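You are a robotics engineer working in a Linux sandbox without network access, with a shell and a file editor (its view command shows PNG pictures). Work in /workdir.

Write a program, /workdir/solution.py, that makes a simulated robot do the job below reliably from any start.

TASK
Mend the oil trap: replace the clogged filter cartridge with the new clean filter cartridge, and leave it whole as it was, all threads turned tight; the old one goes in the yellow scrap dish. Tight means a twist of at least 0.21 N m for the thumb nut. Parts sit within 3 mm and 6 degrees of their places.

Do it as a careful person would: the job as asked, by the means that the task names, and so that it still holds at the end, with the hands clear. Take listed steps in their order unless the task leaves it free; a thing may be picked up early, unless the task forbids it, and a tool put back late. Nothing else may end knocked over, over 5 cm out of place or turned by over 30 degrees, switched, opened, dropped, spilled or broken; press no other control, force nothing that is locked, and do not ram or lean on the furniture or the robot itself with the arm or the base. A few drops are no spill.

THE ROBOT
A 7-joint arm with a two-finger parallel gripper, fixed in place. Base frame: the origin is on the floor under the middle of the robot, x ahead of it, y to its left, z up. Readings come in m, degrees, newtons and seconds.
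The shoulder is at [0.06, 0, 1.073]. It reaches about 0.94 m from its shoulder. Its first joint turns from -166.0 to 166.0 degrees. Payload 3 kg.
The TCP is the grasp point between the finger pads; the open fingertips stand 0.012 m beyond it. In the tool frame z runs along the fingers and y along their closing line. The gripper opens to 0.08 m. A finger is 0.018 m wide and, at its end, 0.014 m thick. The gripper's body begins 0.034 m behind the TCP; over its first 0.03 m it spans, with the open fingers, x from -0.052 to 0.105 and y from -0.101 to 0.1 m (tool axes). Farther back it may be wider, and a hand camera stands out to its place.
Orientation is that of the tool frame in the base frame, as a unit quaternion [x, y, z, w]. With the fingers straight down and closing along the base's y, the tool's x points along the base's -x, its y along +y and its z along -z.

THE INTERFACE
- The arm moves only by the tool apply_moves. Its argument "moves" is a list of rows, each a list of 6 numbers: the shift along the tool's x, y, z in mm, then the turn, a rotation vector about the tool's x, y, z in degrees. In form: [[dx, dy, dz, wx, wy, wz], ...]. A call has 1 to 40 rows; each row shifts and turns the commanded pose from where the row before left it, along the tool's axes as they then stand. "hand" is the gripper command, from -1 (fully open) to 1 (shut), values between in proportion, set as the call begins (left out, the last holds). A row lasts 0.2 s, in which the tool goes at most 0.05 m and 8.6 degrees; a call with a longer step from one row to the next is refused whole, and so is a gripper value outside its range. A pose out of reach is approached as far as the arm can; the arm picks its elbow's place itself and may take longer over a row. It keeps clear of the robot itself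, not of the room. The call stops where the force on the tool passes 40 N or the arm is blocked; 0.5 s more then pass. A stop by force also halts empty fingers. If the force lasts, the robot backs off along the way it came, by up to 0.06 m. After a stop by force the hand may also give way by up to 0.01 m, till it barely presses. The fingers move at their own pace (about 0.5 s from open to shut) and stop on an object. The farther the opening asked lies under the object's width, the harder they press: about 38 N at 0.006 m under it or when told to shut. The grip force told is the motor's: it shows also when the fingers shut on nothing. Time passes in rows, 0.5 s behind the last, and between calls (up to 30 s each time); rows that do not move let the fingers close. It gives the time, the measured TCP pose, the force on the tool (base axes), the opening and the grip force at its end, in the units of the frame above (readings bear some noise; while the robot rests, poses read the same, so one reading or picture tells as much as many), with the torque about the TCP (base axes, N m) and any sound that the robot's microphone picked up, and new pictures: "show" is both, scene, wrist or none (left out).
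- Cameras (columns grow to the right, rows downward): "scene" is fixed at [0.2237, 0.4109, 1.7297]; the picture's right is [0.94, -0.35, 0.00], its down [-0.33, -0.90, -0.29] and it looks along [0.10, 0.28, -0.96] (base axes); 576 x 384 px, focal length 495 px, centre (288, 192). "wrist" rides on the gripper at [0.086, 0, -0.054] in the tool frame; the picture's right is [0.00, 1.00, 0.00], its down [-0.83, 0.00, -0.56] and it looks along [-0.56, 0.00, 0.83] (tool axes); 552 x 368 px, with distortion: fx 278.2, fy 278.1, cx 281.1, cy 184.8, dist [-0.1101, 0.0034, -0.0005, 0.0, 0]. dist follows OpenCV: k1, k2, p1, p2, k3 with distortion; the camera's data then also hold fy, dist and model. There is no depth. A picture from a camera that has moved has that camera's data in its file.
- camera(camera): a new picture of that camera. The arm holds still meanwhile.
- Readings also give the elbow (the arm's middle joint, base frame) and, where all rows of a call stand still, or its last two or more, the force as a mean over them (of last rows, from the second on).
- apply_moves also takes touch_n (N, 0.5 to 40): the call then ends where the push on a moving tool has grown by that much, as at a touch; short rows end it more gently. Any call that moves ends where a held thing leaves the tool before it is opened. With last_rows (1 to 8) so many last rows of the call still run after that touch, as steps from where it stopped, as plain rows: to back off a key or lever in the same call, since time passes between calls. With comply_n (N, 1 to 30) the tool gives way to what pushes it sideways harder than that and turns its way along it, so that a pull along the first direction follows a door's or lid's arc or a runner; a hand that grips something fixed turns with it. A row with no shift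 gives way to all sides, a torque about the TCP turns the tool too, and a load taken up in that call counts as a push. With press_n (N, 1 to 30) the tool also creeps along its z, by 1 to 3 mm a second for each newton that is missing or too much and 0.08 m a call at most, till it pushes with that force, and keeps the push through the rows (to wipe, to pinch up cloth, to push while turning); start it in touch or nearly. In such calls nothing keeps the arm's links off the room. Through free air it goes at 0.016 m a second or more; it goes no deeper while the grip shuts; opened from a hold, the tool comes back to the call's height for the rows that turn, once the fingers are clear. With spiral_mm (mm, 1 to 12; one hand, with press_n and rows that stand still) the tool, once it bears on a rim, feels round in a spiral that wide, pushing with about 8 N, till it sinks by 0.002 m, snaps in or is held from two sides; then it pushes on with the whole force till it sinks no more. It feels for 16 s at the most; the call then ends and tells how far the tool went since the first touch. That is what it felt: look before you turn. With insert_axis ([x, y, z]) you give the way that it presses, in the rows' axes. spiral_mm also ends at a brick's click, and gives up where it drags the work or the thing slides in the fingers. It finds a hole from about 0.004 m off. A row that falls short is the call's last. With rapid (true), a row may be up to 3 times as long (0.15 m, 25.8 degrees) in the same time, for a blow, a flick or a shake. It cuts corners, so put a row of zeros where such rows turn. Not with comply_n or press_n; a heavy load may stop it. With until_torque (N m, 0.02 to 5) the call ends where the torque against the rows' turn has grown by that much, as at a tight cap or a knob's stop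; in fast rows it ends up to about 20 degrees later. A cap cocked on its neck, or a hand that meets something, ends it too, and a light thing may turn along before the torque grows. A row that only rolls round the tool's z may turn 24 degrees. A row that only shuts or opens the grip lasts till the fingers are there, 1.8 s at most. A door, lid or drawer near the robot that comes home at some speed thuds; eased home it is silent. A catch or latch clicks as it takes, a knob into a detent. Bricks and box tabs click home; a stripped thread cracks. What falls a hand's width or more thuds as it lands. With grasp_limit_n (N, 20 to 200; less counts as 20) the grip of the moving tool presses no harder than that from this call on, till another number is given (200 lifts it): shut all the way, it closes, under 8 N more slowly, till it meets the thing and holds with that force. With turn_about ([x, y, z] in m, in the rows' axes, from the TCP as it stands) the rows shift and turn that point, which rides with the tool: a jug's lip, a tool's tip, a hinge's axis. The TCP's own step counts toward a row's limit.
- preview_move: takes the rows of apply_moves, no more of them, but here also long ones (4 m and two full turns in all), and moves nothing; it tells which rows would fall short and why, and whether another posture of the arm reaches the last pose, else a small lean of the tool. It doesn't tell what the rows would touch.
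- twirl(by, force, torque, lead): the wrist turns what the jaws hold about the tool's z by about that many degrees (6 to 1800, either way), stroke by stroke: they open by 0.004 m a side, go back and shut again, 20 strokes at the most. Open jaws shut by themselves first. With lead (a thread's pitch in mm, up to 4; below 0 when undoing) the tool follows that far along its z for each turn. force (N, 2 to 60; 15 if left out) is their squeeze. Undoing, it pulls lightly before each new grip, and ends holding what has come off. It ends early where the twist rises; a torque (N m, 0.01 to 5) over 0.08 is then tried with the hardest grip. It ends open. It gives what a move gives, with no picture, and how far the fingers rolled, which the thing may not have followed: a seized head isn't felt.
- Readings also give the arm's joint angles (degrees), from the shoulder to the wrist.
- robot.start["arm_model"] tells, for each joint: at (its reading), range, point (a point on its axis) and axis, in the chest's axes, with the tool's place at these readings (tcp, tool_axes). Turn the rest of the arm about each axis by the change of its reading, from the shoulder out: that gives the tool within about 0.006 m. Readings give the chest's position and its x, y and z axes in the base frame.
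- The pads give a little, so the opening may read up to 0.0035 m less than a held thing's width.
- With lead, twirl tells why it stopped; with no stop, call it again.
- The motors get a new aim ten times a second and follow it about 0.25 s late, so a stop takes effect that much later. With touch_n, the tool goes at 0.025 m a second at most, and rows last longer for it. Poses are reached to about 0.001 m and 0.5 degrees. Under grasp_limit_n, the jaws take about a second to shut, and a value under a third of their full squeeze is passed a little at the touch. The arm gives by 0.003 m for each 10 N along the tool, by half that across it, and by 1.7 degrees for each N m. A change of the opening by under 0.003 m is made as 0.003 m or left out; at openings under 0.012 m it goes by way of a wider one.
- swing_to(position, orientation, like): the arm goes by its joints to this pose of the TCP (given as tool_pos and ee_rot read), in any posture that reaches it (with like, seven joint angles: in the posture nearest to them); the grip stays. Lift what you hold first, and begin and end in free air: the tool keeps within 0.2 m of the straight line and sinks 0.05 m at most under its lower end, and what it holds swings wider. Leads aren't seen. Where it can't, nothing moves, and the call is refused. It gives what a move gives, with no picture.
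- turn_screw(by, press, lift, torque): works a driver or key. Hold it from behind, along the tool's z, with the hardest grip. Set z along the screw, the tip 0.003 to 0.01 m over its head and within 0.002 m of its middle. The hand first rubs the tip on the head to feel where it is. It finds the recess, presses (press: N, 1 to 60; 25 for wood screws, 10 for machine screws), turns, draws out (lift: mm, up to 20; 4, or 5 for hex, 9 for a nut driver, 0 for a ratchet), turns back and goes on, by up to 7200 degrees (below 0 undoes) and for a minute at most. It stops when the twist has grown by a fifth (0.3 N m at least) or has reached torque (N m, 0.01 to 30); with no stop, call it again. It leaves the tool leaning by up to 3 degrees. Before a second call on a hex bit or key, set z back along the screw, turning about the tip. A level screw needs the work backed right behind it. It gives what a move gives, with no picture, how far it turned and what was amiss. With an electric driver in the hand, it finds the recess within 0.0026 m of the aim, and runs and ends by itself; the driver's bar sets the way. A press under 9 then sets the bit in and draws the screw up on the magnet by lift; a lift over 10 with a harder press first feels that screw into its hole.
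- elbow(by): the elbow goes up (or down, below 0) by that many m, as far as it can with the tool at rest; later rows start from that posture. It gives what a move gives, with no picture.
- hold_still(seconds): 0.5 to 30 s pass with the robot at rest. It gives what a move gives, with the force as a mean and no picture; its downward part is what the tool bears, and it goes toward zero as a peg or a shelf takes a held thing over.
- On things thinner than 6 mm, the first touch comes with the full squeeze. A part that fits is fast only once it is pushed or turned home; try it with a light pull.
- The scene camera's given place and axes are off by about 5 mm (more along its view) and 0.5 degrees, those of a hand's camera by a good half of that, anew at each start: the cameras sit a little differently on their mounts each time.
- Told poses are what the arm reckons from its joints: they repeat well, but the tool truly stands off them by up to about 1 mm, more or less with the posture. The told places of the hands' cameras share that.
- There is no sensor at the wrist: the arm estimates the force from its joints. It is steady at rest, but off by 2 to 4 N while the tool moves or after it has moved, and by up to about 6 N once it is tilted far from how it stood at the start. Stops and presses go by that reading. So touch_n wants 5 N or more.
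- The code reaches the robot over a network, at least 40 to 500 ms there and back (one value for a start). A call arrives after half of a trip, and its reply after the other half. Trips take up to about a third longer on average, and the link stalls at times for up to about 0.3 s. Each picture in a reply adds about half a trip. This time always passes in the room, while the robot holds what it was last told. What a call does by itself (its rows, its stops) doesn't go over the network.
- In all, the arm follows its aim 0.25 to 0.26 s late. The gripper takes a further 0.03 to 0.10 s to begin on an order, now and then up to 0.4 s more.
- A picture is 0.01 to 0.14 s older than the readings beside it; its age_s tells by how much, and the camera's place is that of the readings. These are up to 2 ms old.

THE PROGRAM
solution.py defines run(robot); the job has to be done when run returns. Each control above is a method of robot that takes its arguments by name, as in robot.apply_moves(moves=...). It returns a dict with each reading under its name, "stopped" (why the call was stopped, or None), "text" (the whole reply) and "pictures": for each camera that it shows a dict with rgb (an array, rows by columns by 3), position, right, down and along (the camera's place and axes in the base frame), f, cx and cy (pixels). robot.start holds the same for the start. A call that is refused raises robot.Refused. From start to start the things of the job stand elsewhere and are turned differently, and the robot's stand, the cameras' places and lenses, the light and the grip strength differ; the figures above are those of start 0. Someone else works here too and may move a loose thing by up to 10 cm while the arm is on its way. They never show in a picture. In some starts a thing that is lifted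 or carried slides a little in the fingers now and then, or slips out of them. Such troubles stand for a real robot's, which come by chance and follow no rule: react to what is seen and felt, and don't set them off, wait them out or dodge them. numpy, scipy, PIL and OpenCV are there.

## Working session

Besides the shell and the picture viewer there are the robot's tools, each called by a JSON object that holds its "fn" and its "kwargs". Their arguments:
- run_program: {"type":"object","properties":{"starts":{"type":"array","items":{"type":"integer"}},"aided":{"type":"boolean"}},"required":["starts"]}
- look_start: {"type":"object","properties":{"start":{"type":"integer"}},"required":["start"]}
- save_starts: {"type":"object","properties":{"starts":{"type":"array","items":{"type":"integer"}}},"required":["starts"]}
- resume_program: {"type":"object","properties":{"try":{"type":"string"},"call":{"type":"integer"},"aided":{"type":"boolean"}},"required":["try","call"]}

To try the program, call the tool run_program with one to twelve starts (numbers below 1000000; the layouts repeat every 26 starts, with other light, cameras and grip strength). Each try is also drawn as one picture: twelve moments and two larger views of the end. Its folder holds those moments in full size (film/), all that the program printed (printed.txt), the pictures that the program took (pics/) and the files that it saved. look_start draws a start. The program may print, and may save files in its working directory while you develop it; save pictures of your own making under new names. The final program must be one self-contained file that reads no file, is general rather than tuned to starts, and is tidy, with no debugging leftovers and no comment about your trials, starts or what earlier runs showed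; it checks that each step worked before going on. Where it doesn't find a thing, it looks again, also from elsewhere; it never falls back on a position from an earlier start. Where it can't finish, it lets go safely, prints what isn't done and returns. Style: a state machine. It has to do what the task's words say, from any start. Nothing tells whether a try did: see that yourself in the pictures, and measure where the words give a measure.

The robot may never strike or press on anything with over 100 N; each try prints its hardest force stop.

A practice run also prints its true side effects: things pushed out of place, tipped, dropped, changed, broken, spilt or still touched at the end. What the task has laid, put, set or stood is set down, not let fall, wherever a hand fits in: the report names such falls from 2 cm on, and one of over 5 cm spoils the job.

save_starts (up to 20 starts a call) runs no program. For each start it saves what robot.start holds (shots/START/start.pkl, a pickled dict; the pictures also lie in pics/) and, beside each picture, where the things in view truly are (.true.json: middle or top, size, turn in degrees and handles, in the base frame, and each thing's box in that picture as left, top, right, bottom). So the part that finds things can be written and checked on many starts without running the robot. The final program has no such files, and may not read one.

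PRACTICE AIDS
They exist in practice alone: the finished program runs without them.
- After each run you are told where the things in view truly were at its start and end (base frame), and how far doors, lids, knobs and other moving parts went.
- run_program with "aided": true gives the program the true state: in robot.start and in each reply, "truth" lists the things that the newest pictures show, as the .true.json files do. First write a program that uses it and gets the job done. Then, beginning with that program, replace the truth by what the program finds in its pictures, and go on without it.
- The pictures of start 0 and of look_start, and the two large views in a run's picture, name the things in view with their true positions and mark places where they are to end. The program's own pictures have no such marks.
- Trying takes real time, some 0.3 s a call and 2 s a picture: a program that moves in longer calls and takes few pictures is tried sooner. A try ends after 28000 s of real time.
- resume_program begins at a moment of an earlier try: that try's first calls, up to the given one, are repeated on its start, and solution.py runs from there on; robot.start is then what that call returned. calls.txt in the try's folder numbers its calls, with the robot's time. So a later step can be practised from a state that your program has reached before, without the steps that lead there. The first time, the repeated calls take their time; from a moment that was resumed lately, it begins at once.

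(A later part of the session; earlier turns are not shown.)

{"fn": "run_program", "kwargs": {"starts": [0,2,4,7,9,11,18,22], "aided": true}}

```text
start 0: the program ran to its end; ended at 219 s after 45 calls; force stops 0; side effects: trap filter on the floor; picture: runs/023_start0/film.png
truly, at the start (base frame, m): oil trap base middle [0.326, 0.672, 0.787], turned 18.0 degrees; clean filter cartridge middle [0.593, 0.614, 0.739], turned 86.0 degrees; trap bowl middle [0.326, 0.672, 0.788], turned 18.0 degrees; clamp bar middle [0.326, 0.672, 0.827], turned 18.0 degrees; thumb nut middle [0.273, 0.654, 0.84], turned 18.0 degrees; thumb nut middle [0.379, 0.689, 0.84], turned 18.0 degrees; clogged filter cartridge middle [0.326, 0.672, 0.78], turned 18.0 degrees; yellow scrap dish top [0.12, 0.785, 0.732], turned 0.0 degrees
truly, at the end (base frame, m): oil trap base middle [0.326, 0.672, 0.787], turned 18.0 degrees; clean filter cartridge middle [0.298, 0.407, 0.019], turned -15.0 degrees; trap bowl middle [0.326, 0.672, 0.788], turned 18.0 degrees; clamp bar middle [0.326, 0.672, 0.827], turned 18.0 degrees; thumb nut middle [0.273, 0.654, 0.84], turned 18.0 degrees; thumb nut middle [0.379, 0.689, 0.84], turned 18.0 degrees; clogged filter cartridge middle [0.326, 0.672, 0.78], turned 18.0 degrees; yellow scrap dish top [0.12, 0.785, 0.732], turned 0.0 degrees; parts board middle [0.31, 0.705, 0.727], turned 0.0 degrees
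Trying to stand the clean cartridge within reach: nothing bears the clean cartridge.
Trying to stand the clean cartridge within reach: nothing bears the clean cartridge.
Trying to stand the clean cartridge within reach: nothing bears the clean cartridge.
Trying to stand the clean cartridge within reach: nothing bears the clean cartridge.
Trying to stand the clean cartridge within reach: nothing bears the clean cartridge.
Not done: stand the clean cartridge within reach; bring the trap within reach; take off the thumb nuts; take off the clamp bar; take off the bowl; put the clogged cartridge in the scrap dish; fit the clean cartridge; fit the bowl; fit the clamp bar; screw on the thumb nuts; tighten the thumb nuts; put the trap back; check the work.
calls 45 sim 219s real 322s cpu 96s

start 2: the program ran to its end; ended at 829 s after 400 calls; force stops 0; side effects: none; picture: runs/023_start2/film.png
truly, at the start (base frame, m): oil trap base middle [0.321, 0.637, 0.787], turned -12.0 degrees; clean filter cartridge middle [0.505, 0.746, 0.753], turned 67.0 degrees; trap bowl middle [0.321, 0.637, 0.788], turned -12.0 degrees; clamp bar middle [0.321, 0.637, 0.827], turned -12.0 degrees; thumb nut middle [0.266, 0.648, 0.84], turned -12.0 degrees; thumb nut middle [0.376, 0.625, 0.84], turned -12.0 degrees; clogged filter cartridge middle [0.321, 0.637, 0.78], turned -12.0 degrees; yellow scrap dish top [0.179, 0.787, 0.732], turned 0.0 degrees
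truly, at the end (base frame, m): oil trap base middle [0.321, 0.635, 0.787], turned -14.0 degrees; clean filter cartridge middle [0.321, 0.635, 0.78], turned 85.0 degrees; trap bowl middle [0.321, 0.636, 0.788], turned 66.0 degrees; clamp bar middle [0.32, 0.635, 0.827], turned -14.0 degrees; thumb nut middle [0.266, 0.649, 0.84], turned -157.0 degrees; thumb nut middle [0.375, 0.621, 0.84], turned 48.0 degrees; clogged filter cartridge middle [0.18, 0.784, 0.757], turned 1.0 degrees; yellow scrap dish top [0.179, 0.787, 0.732], turned 0.0 degrees; parts board middle [0.369, 0.707, 0.727], turned 0.0 degrees; scrap dish middle [0.179, 0.787, 0.74], turned 0.0 degrees
Trying to stand the clean cartridge within reach: something is in the way of the clean cartridge.
The oil trap is mended, and the clogged cartridge is in the scrap dish.
calls 400 sim 828s real 1217s cpu 37s

start 4: the program ran to its end; ended at 794 s after 420 calls; force stops 0; side effects: none; picture: runs/023_start4/film.png
truly, at the start (base frame, m): oil trap base middle [0.354, 0.747, 0.787], turned 49.0 degrees; clean filter cartridge middle [0.544, 0.683, 0.753], turned -111.0 degrees; trap bowl middle [0.354, 0.747, 0.788], turned 49.0 degrees; clamp bar middle [0.354, 0.747, 0.827], turned 49.0 degrees; thumb nut middle [0.317, 0.705, 0.84], turned 49.0 degrees; thumb nut middle [0.391, 0.789, 0.84], turned 49.0 degrees; clogged filter cartridge middle [0.354, 0.747, 0.78], turned 49.0 degrees; yellow scrap dish top [0.141, 0.796, 0.732], turned -3.0 degrees; parts board middle [0.327, 0.707, 0.727], turned -3.0 degrees
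truly, at the end (base frame, m): oil trap base middle [0.354, 0.748, 0.787], turned 49.0 degrees; clean filter cartridge middle [0.354, 0.748, 0.78], turned -150.0 degrees; trap bowl middle [0.355, 0.748, 0.788], turned -1.0 degrees; clamp bar middle [0.355, 0.748, 0.827], turned 49.0 degrees; thumb nut middle [0.317, 0.706, 0.84], turned -96.0 degrees; thumb nut middle [0.391, 0.79, 0.84], turned 28.0 degrees; clogged filter cartridge middle [0.142, 0.786, 0.757], turned 63.0 degrees; yellow scrap dish top [0.141, 0.796, 0.732], turned -3.0 degrees; parts board middle [0.327, 0.707, 0.727], turned -3.0 degrees; scrap dish middle [0.141, 0.796, 0.74], turned -3.0 degrees; oil trap leaflet middle [0.316, 1.002, 0.853], turned -4.0 degrees; yellow toner plug middle [0.634, 0.742, 0.726], turned -180.0 degrees
The oil trap is mended, and the clogged cartridge is in the scrap dish.
calls 420 sim 794s real 1230s cpu 46s

start 7: the program ran to its end; ended at 727 s after 394 calls; force stops 0; side effects: none; picture: runs/023_start7/film.png
truly, at the start (base frame, m): oil trap base middle [0.365, 0.655, 0.787], turned 5.0 degrees; clean filter cartridge middle [0.527, 0.696, 0.753], turned 139.0 degrees; trap bowl middle [0.365, 0.655, 0.788], turned 5.0 degrees; clamp bar middle [0.365, 0.655, 0.827], turned 5.0 degrees; thumb nut middle [0.309, 0.65, 0.84], turned 5.0 degrees; thumb nut middle [0.42, 0.66, 0.84], turned 5.0 degrees; clogged filter cartridge middle [0.365, 0.655, 0.78], turned 5.0 degrees; yellow scrap dish top [0.16, 0.773, 0.732], turned 3.0 degrees
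truly, at the end (base frame, m): oil trap base middle [0.362, 0.654, 0.787], turned 4.0 degrees; clean filter cartridge middle [0.362, 0.654, 0.78], turned 37.0 degrees; trap bowl middle [0.362, 0.654, 0.788], turned -26.0 degrees; clamp bar middle [0.362, 0.653, 0.827], turned 4.0 degrees; thumb nut middle [0.306, 0.65, 0.84], turned -130.0 degrees; thumb nut middle [0.418, 0.658, 0.84], turned -21.0 degrees; clogged filter cartridge middle [0.161, 0.772, 0.757], turned 21.0 degrees; yellow scrap dish top [0.16, 0.773, 0.732], turned 3.0 degrees; parts board middle [0.354, 0.702, 0.727], turned 3.0 degrees; scrap dish middle [0.16, 0.773, 0.74], turned 3.0 degrees
The oil trap is mended, and the clogged cartridge is in the scrap dish.
calls 394 sim 727s real 1124s cpu 39s

start 9: the program ran to its end; ended at 830 s after 404 calls; force stops 0; side effects: none; picture: runs/023_start9/film.png
truly, at the start (base frame, m): oil trap base middle [0.464, 0.682, 0.787], turned -9.0 degrees; clean filter cartridge middle [0.532, 0.589, 0.753], turned -91.0 degrees; trap bowl middle [0.464, 0.682, 0.788], turned -9.0 degrees; clamp bar middle [0.464, 0.682, 0.827], turned -9.0 degrees; thumb nut middle [0.408, 0.692, 0.84], turned -9.0 degrees; thumb nut middle [0.519, 0.673, 0.84], turned -9.0 degrees; clogged filter cartridge middle [0.464, 0.682, 0.78], turned -9.0 degrees; yellow scrap dish top [0.256, 0.648, 0.732], turned -10.0 degrees
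truly, at the end (base frame, m): oil trap base middle [0.464, 0.682, 0.787], turned -9.0 degrees; clean filter cartridge middle [0.464, 0.682, 0.78], turned -84.0 degrees; trap bowl middle [0.463, 0.683, 0.788], turned 1.0 degrees; clamp bar middle [0.463, 0.683, 0.827], turned -9.0 degrees; thumb nut middle [0.409, 0.691, 0.84], turned 65.0 degrees; thumb nut middle [0.519, 0.673, 0.84], turned 66.0 degrees; clogged filter cartridge middle [0.257, 0.648, 0.757], turned -14.0 degrees; yellow scrap dish top [0.256, 0.648, 0.732], turned -10.0 degrees; parts board middle [0.407, 0.655, 0.727], turned -3.0 degrees; scrap dish middle [0.256, 0.648, 0.74], turned -10.0 degrees; oil trap leaflet middle [0.378, 0.96, 0.853], turned 3.0 degrees; yellow toner plug middle [0.734, 0.692, 0.726], turned -180.0 degrees
The oil trap is mended, and the clogged cartridge is in the scrap dish.
calls 404 sim 829s real 1244s cpu 37s

start 11: the program ran to its end; ended at 769 s after 347 calls; force stops 0; side effects: none; picture: runs/023_start11/film.png
truly, at the start (base frame, m): oil trap base middle [0.457, 0.556, 0.787], turned -21.0 degrees; clean filter cartridge middle [0.708, 0.581, 0.753], turned -162.0 degrees; trap bowl middle [0.457, 0.556, 0.788], turned -21.0 degrees; clamp bar middle [0.457, 0.556, 0.827], turned -21.0 degrees; thumb nut middle [0.405, 0.576, 0.84], turned -21.0 degrees; thumb nut middle [0.509, 0.536, 0.84], turned -21.0 degrees; clogged filter cartridge middle [0.457, 0.556, 0.78], turned -21.0 degrees; yellow scrap dish top [0.27, 0.685, 0.732], turned 0.0 degrees
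truly, at the end (base frame, m): oil trap base middle [0.458, 0.556, 0.787], turned -21.0 degrees; clean filter cartridge middle [0.458, 0.557, 0.78], turned -130.0 degrees; trap bowl middle [0.459, 0.556, 0.788], turned -1.0 degrees; clamp bar middle [0.458, 0.557, 0.827], turned -21.0 degrees; thumb nut middle [0.309, 0.568, 0.735], turned -16.0 degrees; thumb nut middle [0.479, 0.657, 0.735], turned 109.0 degrees; clogged filter cartridge middle [0.271, 0.686, 0.757], turned -2.0 degrees; yellow scrap dish top [0.27, 0.685, 0.732], turned 0.0 degrees; parts board middle [0.46, 0.605, 0.727], turned 0.0 degrees; scrap dish middle [0.27, 0.685, 0.74], turned 0.0 degrees; oil trap leaflet middle [0.349, 0.934, 0.853], turned 10.0 degrees; yellow toner plug middle [0.784, 0.642, 0.726], turned -180.0 degrees; purple toner plug middle [0.827, 0.642, 0.726], turned -180.0 degrees
Trying to screw on the thumb nuts: the second thumb nut does not stay where it is seen.
Trying to screw on the thumb nuts: the second thumb nut does not stay where it is seen.
Trying to screw on the thumb nuts: the second thumb nut does not stay where it is seen.
Trying to screw on the thumb nuts: the second thumb nut does not stay where it is seen.
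Trying to screw on the thumb nuts: the second thumb nut does not stay where it is seen.
Not done: screw on the thumb nuts; tighten the thumb nuts; put the trap back; check the work.
calls 347 sim 769s real 954s cpu 46s

start 18: the program ran to its end; ended at 25 s after 22 calls; force stops 0; side effects: none; picture: runs/023_start18/film.png
truly, at the start (base frame, m): oil trap base middle [0.241, 0.7, 0.787], turned -29.0 degrees; clean filter cartridge middle [0.485, 0.679, 0.753], turned -95.0 degrees; trap bowl middle [0.241, 0.7, 0.788], turned -29.0 degrees; clamp bar middle [0.241, 0.7, 0.827], turned -29.0 degrees; thumb nut middle [0.192, 0.728, 0.84], turned -29.0 degrees; thumb nut middle [0.29, 0.673, 0.84], turned -29.0 degrees; clogged filter cartridge middle [0.241, 0.7, 0.78], turned -29.0 degrees; yellow scrap dish top [0.069, 0.846, 0.732], turned -2.0 degrees
truly, at the end (base frame, m): oil trap base middle [0.241, 0.7, 0.787], turned -29.0 degrees; clean filter cartridge middle [0.485, 0.679, 0.753], turned -95.0 degrees; trap bowl middle [0.241, 0.7, 0.788], turned -29.0 degrees; clamp bar middle [0.241, 0.7, 0.827], turned -29.0 degrees; thumb nut middle [0.192, 0.728, 0.84], turned -29.0 degrees; thumb nut middle [0.29, 0.673, 0.84], turned -29.0 degrees; clogged filter cartridge middle [0.241, 0.7, 0.78], turned -29.0 degrees; yellow scrap dish top [0.069, 0.846, 0.732], turned -2.0 degrees; scrap dish middle [0.069, 0.846, 0.74], turned -2.0 degrees
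Trying to measure the trap: the arm did not get where it was sent (out of reach).
Trying to measure the trap: the arm did not get where it was sent (out of reach).
Trying to measure the trap: the arm did not get where it was sent (out of reach).
Trying to measure the trap: the arm did not get where it was sent (out of reach).
Trying to measure the trap: the arm did not get where it was sent (out of reach).
Not done: measure the trap; stand the clean cartridge within reach; bring the trap within reach; take off the thumb nuts; take off the clamp bar; take off the bowl; put the clogged cartridge in the scrap dish; fit the clean cartridge; fit the bowl; fit the clamp bar; screw on the thumb nuts; tighten the thumb nuts; put the trap back; check the work.
calls 22 sim 25s real 30s cpu 5s

start 22: the program ran to its end; ended at 861 s after 416 calls; force stops 0; side effects: none; picture: runs/023_start22/film.png
truly, at the start (base frame, m): oil trap base middle [0.42, 0.642, 0.787], turned -5.0 degrees; clean filter cartridge middle [0.612, 0.68, 0.753], turned -132.0 degrees; trap bowl middle [0.42, 0.642, 0.788], turned -5.0 degrees; clamp bar middle [0.419, 0.642, 0.827], turned -5.0 degrees; thumb nut middle [0.364, 0.647, 0.84], turned -5.0 degrees; thumb nut middle [0.475, 0.636, 0.84], turned -5.0 degrees; clogged filter cartridge middle [0.42, 0.642, 0.78], turned -5.0 degrees; yellow scrap dish top [0.332, 0.759, 0.732], turned -90.0 degrees
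truly, at the end (base frame, m): oil trap base middle [0.42, 0.641, 0.787], turned -6.0 degrees; clean filter cartridge middle [0.42, 0.642, 0.78], turned -92.0 degrees; trap bowl middle [0.421, 0.641, 0.788], turned 25.0 degrees; clamp bar middle [0.42, 0.641, 0.827], turned -5.0 degrees; thumb nut middle [0.364, 0.647, 0.84], turned 94.0 degrees; thumb nut middle [0.476, 0.636, 0.84], turned 172.0 degrees; clogged filter cartridge middle [0.333, 0.758, 0.757], turned -65.0 degrees; yellow scrap dish top [0.332, 0.759, 0.732], turned -90.0 degrees; parts board middle [0.434, 0.671, 0.727], turned 0.0 degrees; scrap dish middle [0.332, 0.759, 0.74], turned -90.0 degrees
Trying to stand the clean cartridge within reach: something is in the way of the clean cartridge.
The oil trap is mended, and the clogged cartridge is in the scrap dish.
calls 416 sim 861s real 1371s cpu 44s
```

```bash
cd /workdir; ls; ls runs | tail -30; wc -l src/*.py
```

```text
core.py
dev
pics
runs
shots
solution.py
src
start0
018_start11
018_start17
018_start21
018_start22
018_start26
018_start4
018_start43
018_start8
019_start13
019_start3
020_start1
020_start13
020_start3
020_start8
021_start1
021_start13
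021_start3
021_start8
022_start0
022_start2
022_start4
022_start5
023_start0
023_start11
023_start18
023_start2
023_start22
023_start4
023_start7
023_start9
  192 src/a_geom.py
  146 src/b_parts.py
  157 src/c_view.py
   65 src/d_find.py
  140 src/e_arm.py
  254 src/f_bench.py
  177 src/g_eyes.py
  255 src/h_hand.py
  111 src/i_nuts.py
  230 src/j_job.py
 1727 total
```

```bash
cd /workdir; cat src/a_geom.py src/b_parts.py src/c_view.py
```

```text
from contextlib import contextmanager, suppress
from copy import copy
from enum import Enum
from functools import cache, cached_property
from itertools import product

import cv2
import numpy as np
from scipy.spatial.transform import Rotation


# ------------------------------------------------------------------ geometry

UP = np.array([0.0, 0.0, 1.0])


def turn(axis, degrees):
    return Rotation.from_euler(axis, degrees, degrees=True).as_matrix()


def frame(position=(0, 0, 0), axes=np.eye(3)):
    pose = np.eye(4)
    pose[:3, :3], pose[:3, 3] = axes, position
    return pose


def upright(x, y, z, yaw=0.0):
    return frame((x, y, z), turn("z", yaw))


def nudge(step):
    """The pose of a shift (m) and a rotation vector (degrees)."""
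    return frame(step[:3], Rotation.from_rotvec(step[3:], degrees=True).as_matrix())


def inverse(pose):
    return frame(-pose[:3, :3].T @ pose[:3, 3], pose[:3, :3].T)


def step_between(pose, other):
    step = inverse(pose) @ other
    return np.r_[step[:3, 3], Rotation.from_matrix(step[:3, :3]).as_rotvec(degrees=True)]


def blend(pose, other, share):
    return pose @ nudge(step_between(pose, other) * share)


def close_by(pose, other, distance=0.008, angle=8):
    step = step_between(pose, other)
    return length(step[:3]) < distance and length(step[3:]) < angle


def carry(pose, points):
    return np.asarray(points) @ pose[:3, :3].T + pose[:3, 3]


def carry_all(poses, points):
    return np.einsum("nij,pj->npi", poses[:, :3, :3], points, optimize=True) + poses[:, None, :3, 3]


def raised(pose, height):
    return frame(UP * height) @ pose


def length(vectors):
    return np.linalg.norm(vectors, axis=-1)


def bearing(vector):
    return np.degrees(np.arctan2(vector[1], vector[0]))


def wrap(degrees, period=360.0):
    return (degrees + period / 2) % period - period / 2


def lean(pose):
    """Degrees between a pose's z axis and the vertical."""
    return np.degrees(np.arccos(np.clip(pose[2, 2], -1, 1)))


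class Solid:
    """A prism along z over a rounded rectangle: a box, a cylinder or a tray."""

    def __init__(self, foot, top, half=(0, 0), radius=0.0, at=(0, 0)):
        self.foot, self.top, self.radius = foot, top, radius
        self.half, self.at = np.array(half, float), np.array(at, float)

    def moved(self, shift):
        return Solid(self.foot + shift[2], self.top + shift[2], self.half, self.radius, self.at + shift[:2])

    def beside(self, points):
        out = np.abs(points[..., :2] - self.at) - self.half
        return length(np.maximum(out, 0)) + np.minimum(out.max(-1), 0) - self.radius

    def distance(self, points):
        return np.maximum(self.beside(points), np.maximum(self.foot - points[..., 2], points[..., 2] - self.top))

    def hides(self, points, eye, margin):
        """Whether the prism, grown by a margin, lies between the points and the eye."""
        ways = eye - points + 1e-9
        ends = (np.array([self.foot - margin, self.top + margin]) - points[:, 2:]) / ways[:, 2:]
        level = length(ways[:, :2])
        nearest = ((self.at - points[:, :2]) * ways[:, :2]).sum(1) / level ** 2
        reach = (length(self.half) + self.radius + margin) / level
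        first = np.max([ends.min(1), nearest - reach, 0.001 / length(ways)], 0)
        last = np.min([ends.max(1), nearest + reach, np.ones(len(points))], 0)
        path = points + np.linspace(first, last, 11)[..., None] * ways
        return (first < last) & (self.beside(path) < margin).any(0)

    def rim(self, z, spacing):
        """Line pieces (middle, direction) round the prism at a height."""
        middles, ways = [], []
        for quarter in range(4):
            spin = turn("z", 90 * quarter)[:2, :2]
            across, along = np.roll(self.half, quarter)
            for share in shares(2 * along, spacing):
                middles.append(spin @ (across + self.radius, along * (2 * share - 1)))
                ways.append(spin[:, 1])
            for share in shares(self.radius * np.pi / 2, spacing):
                out = turn("z", 90 * share)[:2, :2]
                middles.append(spin @ ((across, along) + self.radius * out[:, 0]))
                ways.append(spin @ out[:, 1])
        return np.insert(np.array(middles) + self.at, 2, z, 1), np.insert(np.array(ways), 2, 0, 1)

    def flanks(self, eye, spacing):
        """Line pieces of the two sides that bound a cylinder as seen from the eye."""
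        sight = eye[:2] - self.at
        swing = np.degrees(np.arccos(min(1.0, self.radius / length(sight))))
        middles = [(*(self.at + self.radius * turn("z", bearing(sight) + side * swing)[:2, 0]),
                    self.foot + share * (self.top - self.foot))
                   for side in (-1, 1) for share in shares(self.top - self.foot, spacing)]
        return np.array(middles), np.tile(UP, (len(middles), 1))


def shares(span, spacing):
    count = int(np.ceil(span / spacing))
    return (np.arange(count) + 0.5) / max(count, 1)


class Shape:
    """The solids that a thing fills, and the edges and the colour by which a camera knows it."""

    def __init__(self, solids, lines=(), flanks=(), spots=(), paint=None, glass=False, crisp=0.85):
        self.solids, self.lines, self.flanks = solids, list(lines), flanks
        self.spots, self.paint, self.glass = np.array(spots), paint, glass
        self.crisp = crisp  # the support that a good picture gives its outline
        self.round = bool(flanks)
        self.height = max(solid.top for solid in solids)
        self.middle = UP * (self.height + min(solid.foot for solid in solids)) / 2
        self.span = max(length(np.abs(solid.at) + solid.half) + solid.radius for solid in solids)

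    @cached_property
    def skin(self):
        return np.vstack([solid.rim(z, 0.008)[0] for solid in self.solids
                          for z in np.linspace(solid.foot, solid.top, 2 + int((solid.top - solid.foot) / 0.025))])

    def with_part(self, shape, place, outlined):
        """This shape with an upright part on it, whose edges may count as its own."""
        whole = copy(self)
        whole.solids = self.solids + [solid.moved(place[:3, 3]) for solid in shape.solids]
        if outlined:
            whole.lines = self.lines + [(carry(place, points), ways @ place[:3, :3].T) for points, ways in shape.lines]
        return whole

    def distance(self, points):
        return np.min([solid.distance(points) for solid in self.solids], axis=0)

    def hides(self, points, eye, margin=-0.0002):
        """Whether the shape lies between the points and the eye (all in its own frame)."""
        return np.any([solid.hides(points, eye, margin) for solid in self.solids], axis=0)

    def edges(self, eye):
        """The edge pieces that show from the eye; of glass only the outer contour."""
        pieces = self.lines + [solid.flanks(eye, 0.002) for solid in self.flanks]
        points, ways = (np.vstack(column) for column in zip(*pieces))
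        keep = ~self.hides(points, eye)
        if self.glass:
            keep &= ~self.hides(points, 2 * points - eye)
        return points[keep], ways[keep]


def gap(shape, pose, other, other_pose):
    """The room between two shapes; below 0 where they overlap."""
    between = inverse(other_pose) @ pose
    return min(other.distance(carry(between, shape.skin)).min(),
               shape.distance(carry(inverse(between), other.skin)).min())


def underside(shape, pose):
    return carry(pose, shape.skin)[:, 2].min()


# ----------------------------------------------------------------- the things
# Each thing's frame stands in the middle of its foot; lengths are in metres.

def ramp(value, low, high):
    return np.clip((value - low) / (high - low), 0, 1)


def tones(rgb):
    """Brightness, blueness and greenness of colours."""
    red, green, blue = np.moveaxis(np.log(rgb + 6.0), -1, 0)
    return rgb[..., 1], blue - red, green - (red + blue) / 2


def slate(light, blue, green):
    return ramp(blue, -0.12, -0.02) * ramp(blue, 0.75, 0.6) * ramp(light, 165, 145) * ramp(light, 40, 55) \
        * ramp(np.abs(green), 0.12, 0.08)


def cobalt(light, blue, green):
    return ramp(blue, 0.1, 0.55) * ramp(light, 35, 50)


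def yellow(light, blue, green):
    return ramp(green, 0.13, 0.22) * ramp(blue, -0.3, -0.5)


def pale(light, blue, green):
    return ramp(light, 85, 130) * ramp(blue, -0.5, -0.35) * ramp(np.abs(green), 0.12, 0.07)


def charcoal(light, blue, green):
    return ramp(light, 150, 120) * ramp(blue, 0.2, 0.05) * ramp(blue, -0.55, -0.4) * ramp(np.abs(green), 0.14, 0.08)


def ashen(light, blue, green):
    return ramp(light, 15, 30) * ramp(blue, 0.2, 0.08) * ramp(blue, -0.6, -0.45) * ramp(np.abs(green), 0.13, 0.08)


def smoky(light, blue, green):
    return ramp(blue, -0.45, -0.3) * ramp(light, 200, 170) * ramp(light, 30, 45) * ramp(green, -0.08, 0.03)


def brown(light, blue, green):
    return ramp(blue, -0.1, -0.3) * ramp(green, 0.2, 0.13)


def mint(light, blue, green):
    return ramp(green, 0.06, 0.1) * ramp(blue, -0.55, -0.45)


def ring(radius, z, spacing=0.002, at=(0, 0)):
    return Solid(z, z, radius=radius, at=at).rim(z, spacing)


def patch(half_x, half_y, z, count=(4, 3)):
    return [(x, y, z) for x in np.linspace(-half_x, half_x, count[0]) for y in np.linspace(-half_y, half_y, count[1])]


BOARD_TOP = 0.728
BOARD_THICKNESS = 0.008
STUD_SPACING = 0.056
STUD_TOP = 0.117
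BLOCK_TOP = 0.0344
RECESS_FLOOR = 0.027
BAR_SEAT = 0.093
NUT_SEAT = 0.105
THREAD_LENGTH = 0.007
THREAD_PITCH = 0.00125
DISH_FLOOR = 0.004
FINGERTIP = 0.012


def board_shape():
    slab = Solid(-BOARD_THICKNESS, 0, (0.25, 0.155))
    return Shape([slab], [slab.rim(0, 0.01)], spots=patch(0.235, 0.14, 0, (9, 6)), paint=slate)


def fixtures_shape():
    """The board's peg and the leaflet that leans behind it; the board's y points away from the robot."""
    peg = Solid(0, 0.006, radius=0.012, at=(0.162, -0.07))
    leaflet = [Solid(0, top, (0.25, 0.01), at=(0, y)) for y, top in ((0.2, 0.04), (0.225, 0.11), (0.255, 0.26))]
    return Shape([peg, *leaflet])


def base_shape():
    block = Solid(0, BLOCK_TOP, (0.078, 0.046))
    barbs = Solid(0.01, 0.026, (0.101, 0.007))
    studs = [Solid(BLOCK_TOP, STUD_TOP, radius=0.004, at=(side * STUD_SPACING, 0)) for side in (-1, 1)]
    lines = [block.rim(BLOCK_TOP, 0.003), block.rim(0, 0.006), ring(0.0305, BLOCK_TOP, 0.004)]
    return Shape([block, barbs, *studs], lines, spots=patch(0.06, 0.037, BLOCK_TOP, (4, 2)), paint=pale, crisp=0.75)


def bar_shape():
    bar = Solid(0, 0.012, (0.071, 0.013))
    holes = [ring(0.0058, 0.012, 0.0015, (side * STUD_SPACING, 0)) for side in (-1, 1)]
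    return Shape([bar], [bar.rim(0.012, 0.002), bar.rim(0, 0.003), *holes], spots=patch(0.035, 0.007, 0.012, (5, 2)),
                 paint=cobalt)


def nut_shape():
    head, hub = Solid(0.005, 0.015, radius=0.0141), Solid(0, 0.005, radius=0.008)
    return Shape([head, hub], [head.rim(0.015, 0.0015), head.rim(0.005, 0.002), ring(0.0045, 0.015, 0.001)], [head],
                 ring(0.009, 0.015, 0.008)[0], charcoal, crisp=0.58)


def cartridge_shape(paint):
    caps = [Solid(0, 0.0033, radius=0.0189), Solid(0.0467, 0.05, radius=0.0189)]
    pleats = Solid(0.0033, 0.0467, radius=0.0183)
    lines = [ring(0.0189, z) for z in (0, 0.0467, 0.05)] + [ring(0.0073, z) for z in (0, 0.05)]
    spots = np.vstack([ring(0.011, z, 0.02)[0] for z in (0.012, 0.03, 0.046)])
    return Shape([*caps, pleats], lines, [pleats], spots, paint, crisp=0.6)


def bowl_shape():
    wall, crown = Solid(0, 0.0615, radius=0.029), Solid(0.0615, 0.066, radius=0.0255)
    lines = [wall.rim(0, 0.002), wall.rim(wall.top, 0.002), crown.rim(crown.top, 0.002)]
    spots = np.vstack([ring(0.018, z, 0.02)[0] for z in (0.03, 0.06)])
    return Shape([wall, crown], lines, [wall], spots, smoky, glass=True, crisp=0.36)


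def dish_shape():
    tray = Solid(0, 0.024, (0.032, 0.047), 0.018)
    return Shape([tray], [tray.rim(0.024, 0.004)], spots=patch(0.025, 0.04, 0.016), paint=yellow)


def finger_solids(opening):
    """Each finger steps outward from its pad toward the gripper's body."""
    steps = ((-0.005, FINGERTIP, 0, 0.0137), (-0.012, -0.005, 0.009, 0.0195), (-0.019, -0.012, 0.012, 0.024),
             (-0.034, -0.019, 0.004, 0.027))
    return [Solid(foot, top, (0.009, (far - near) / 2), at=(0, side * (opening + near + far) / 2))
            for side in (-1, 1) for foot, top, near, far in steps]


@cache
def hand_shape(opening):
    body = Solid(-0.11, -0.035, (0.018, 0.09), 0.01)
    plug = Solid(-0.11, -0.05, (0.012, 0.017), at=(-0.04, 0))
    camera = Solid(-0.11, -0.05, (0.038, 0.016), at=(0.067, 0))
    wrist = Solid(-0.25, -0.11, radius=0.06)
    return Shape([*finger_solids(opening), body, plug, camera, wrist])


BOARD, BASE, BAR, NUT, BOWL, DISH = board_shape(), base_shape(), bar_shape(), nut_shape(), bowl_shape(), dish_shape()
CLEAN, CLOGGED, FIXTURES = cartridge_shape(ashen), cartridge_shape(brown), fixtures_shape()


# -------------------------------------------------------------------- seeing

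EDGE_CONTRAST = 6.0  # grey levels across 2 px at which an edge counts half


def grain_of(rgb):
    """The direction of the edges at each pixel, as a doubled angle of length up to 1."""
    dx, dy = (cv2.Sobel(rgb, cv2.CV_32F, *order, scale=0.25) for order in ((1, 0), (0, 1)))
    xx, yy, xy = (dx * dx).sum(2), (dy * dy).sum(2), (dx * dy).sum(2)
    return cv2.GaussianBlur(np.dstack([xx - yy, 2 * xy]) / (xx + yy + 2 * EDGE_CONTRAST ** 2)[..., None], (0, 0), 1.2)


class View:
    """A picture with its camera's place and lens."""

    def __init__(self, picture):
        self.rgb = cv2.GaussianBlur(picture["rgb"].astype(np.float32), (0, 0), 0.7)
        self.grain = grain_of(self.rgb)
        axes = Rotation.from_matrix(np.column_stack([picture[key] for key in ("right", "down", "along")]))
        self.pose = frame(picture["position"], axes.as_matrix())
        self.focal = np.array([picture["f"], picture.get("fy", picture["f"])])
        self.centre = np.array([picture["cx"], picture["cy"]])
        self.dist = np.array(picture.get("dist", np.zeros(5)))

    def shrunk(self, scale):
        """The same view with fewer pixels."""
        if scale > 0.95:
            return self
        small = copy(self)
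        small.rgb = cv2.resize(self.rgb, None, fx=scale, fy=scale, interpolation=cv2.INTER_AREA)
        small.focal, small.centre = self.focal * scale, (self.centre + 0.5) * scale - 0.5
        small.grain = grain_of(small.rgb)
        return small

    def pixels(self, points):
        """Where points given in the camera's own frame show; far outside if they cannot."""
        depth = np.maximum(points[..., 2], 1e-4)
        x, y = points[..., 0] / depth, points[..., 1] / depth
        k1, k2, p1, p2, k3 = self.dist
        r2 = x * x + y * y
        gain = np.where(r2 < 2.4, 1 + r2 * (k1 + r2 * (k2 + r2 * k3)), 9.0)
        bent = (x * gain + 2 * p1 * x * y + p2 * (r2 + 2 * x * x), y * gain + p1 * (r2 + 2 * y * y) + 2 * p2 * x * y)
        return np.stack(bent, -1) * self.focal + self.centre

    def project(self, points):
        return self.pixels(carry(inverse(self.pose), points))

    def covers(self, pixels, margin=2):
        rows, columns = self.rgb.shape[:2]
        return ((pixels >= margin) & (pixels <= (columns - 1 - margin, rows - 1 - margin))).all(-1)

    def sample(self, pixels, image=None):
        """The picture (or an image like it) at a table of pixels; 0 outside."""
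        where = np.clip(pixels, -9, 9999).astype(np.float32)
        blocks = [cv2.remap(self.rgb if image is None else image, where[first:first + 30000], None, cv2.INTER_LINEAR)
                  for first in range(0, len(where), 30000)]
        return np.concatenate(blocks)

    def painted(self, paint):
        """How well each pixel's colour goes with a paint, from 0 to 1."""
        return paint(*tones(self.rgb)).astype(np.float32)

    def likeness(self, points, ways):
        """How well the picture shows each row of a table of edge pieces (in the camera's frame), up to 1."""
        pixels = self.pixels(points)
        dx, dy = np.moveaxis(self.pixels(points + 1e-4 * ways) - pixels, -1, 0)
        grain, size = self.sample(pixels, self.grain), np.hypot(dx, dy) + 1e-9
        shown = np.maximum((size * self.covers(pixels, 0)).sum(1), 0.6 * np.median(size, 1) * size.shape[1])
        return ((grain[..., 0] * (dy * dy - dx * dx) - grain[..., 1] * 2 * dx * dy) / size).sum(1) / shown

    def stands_out(self, shape, seen):
        """For poses in the camera's frame: how much of the ground round the shape is of another colour than it."""
        inner = np.median(self.sample(self.pixels(carry_all(seen, shape.spots))), 1)[:, None]
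        circle = ring(1.1 * np.hypot(shape.span, shape.middle[2]), 0, 0.012)[0]
        outer = self.sample(self.pixels(carry_all(seen, shape.middle[None]) + circle))
        ratio = np.log((outer + 6) / (inner + 6))
        shade = ratio.mean(-1, keepdims=True)
        return ramp(length(ratio - shade) + 0.25 * np.abs(shade[..., 0]), 0.06, 0.12).mean(1)


class Sighting:
    """One thing in one picture; placed(x) is its pose in the camera's frame for the unknowns x."""

    def __init__(self, view, shape, placed, blockers=()):
        self.view, self.shape, self.placed, self.blockers = view, shape, placed, blockers

    def outline(self, x):
        """The edge points in plain view, with their pixels and the normals there."""
        pose = self.placed(x)
        points, ways = self.shape.edges(inverse(pose)[:3, 3])
        pixels = self.view.pixels(carry(pose, points))
        along = self.view.pixels(carry(pose, points + 1e-4 * ways)) - pixels
        keep = self.view.covers(pixels, 4)
        for shape, place in self.blockers:
            into = inverse(place)
            keep &= ~shape.hides(carry(into @ pose, points), into[:3, 3], 0.0008)
        normals = along[:, ::-1] * (1, -1) / (length(along)[:, None] + 1e-9)
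        self.share = keep.mean()
        return points[keep], ways[keep], pixels[keep], normals[keep]

    def contrast(self, pixels, normals, offsets):
        """How fast the colour changes across the outline, at these offsets (px) from it."""
        across = np.r_[offsets[0] - 1, offsets[0] - 0.5, offsets, offsets[-1] + 0.5, offsets[-1] + 1]
        line = pixels[:, None] + across[:, None] * normals[:, None]
        sideways = (normals[:, ::-1] * (1, -1))[:, None]
        colours = sum(self.view.sample(line + shift * sideways) for shift in (-1.5, 0, 1.5)) / 3
        return length(colours[:, 4:] - colours[:, :-4])

    def measure(self, x, reach):
        """Pairs the outline with the likeliest picture edge within reach (px)."""
        self.points, self.ways, pixels, self.normals = self.outline(x)
        self.found, self.trust = pixels, np.zeros(len(pixels))
        if not len(pixels):
            return
        offsets = np.arange(-reach - 0.5, reach + 0.6, 0.5)
        change = self.contrast(pixels, self.normals, offsets)
        before, here, after = change[:, :-2], change[:, 1:-1], change[:, 2:]
        merit = (here >= before) * (here > after) * here ** 2 / (here ** 2 + EDGE_CONTRAST ** 2)
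        best = np.arange(len(pixels)), np.argmax(merit * np.exp(-(offsets[1:-1] / reach) ** 2), 1)
        bend = np.minimum(before[best] - 2 * here[best] + after[best], -1e-6)
        offset = offsets[1:-1][best[1]] + np.clip(0.25 * (before[best] - after[best]) / bend, -0.25, 0.25)
        self.found, self.trust = pixels + offset[:, None] * self.normals, merit[best]

    def misfit(self, x):
        return ((self.view.pixels(carry(self.placed(x), self.points)) - self.found) * self.normals).sum(1)

    def support(self, x):
        """How well the picture bears out the visible outline, up to 1."""
        if self.share < 0.25:
            return 0.0
        pose = self.placed(x)
        return float(self.view.likeness(carry(pose, self.points)[None], self.ways[None] @ pose[:3, :3].T)[0])


def fit(sightings, spread, reaches=(6, 4, 2, 2), start=None):
    """The unknowns that lay the outlines on the picture edges; spread is how far each may be from 0."""
    spread = np.array(spread, float)
    x = np.zeros(len(spread)) if start is None else np.array(start, float)

    def misfits(at):
        return np.concatenate([sighting.misfit(at) for sighting in sightings])

    for reach in reaches:
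        for sighting in sightings:
            sighting.measure(x, reach)
        trust = np.concatenate([sighting.trust for sighting in sightings])
        misfit = misfits(x)
        slopes = np.column_stack([(misfits(x + step) - misfit) * 100 for step in np.diag(spread / 100)])
        change = np.zeros(len(x))
        for _ in range(8):
            weight = trust / (1 + ((misfit + slopes @ change) / (0.4 * reach)) ** 2) ** 2
            change = -np.linalg.solve(slopes.T @ (slopes * weight[:, None]) + np.eye(len(x)),
                                      slopes.T @ (weight * misfit) + x / spread)
        x = x + change * spread
    return x
```

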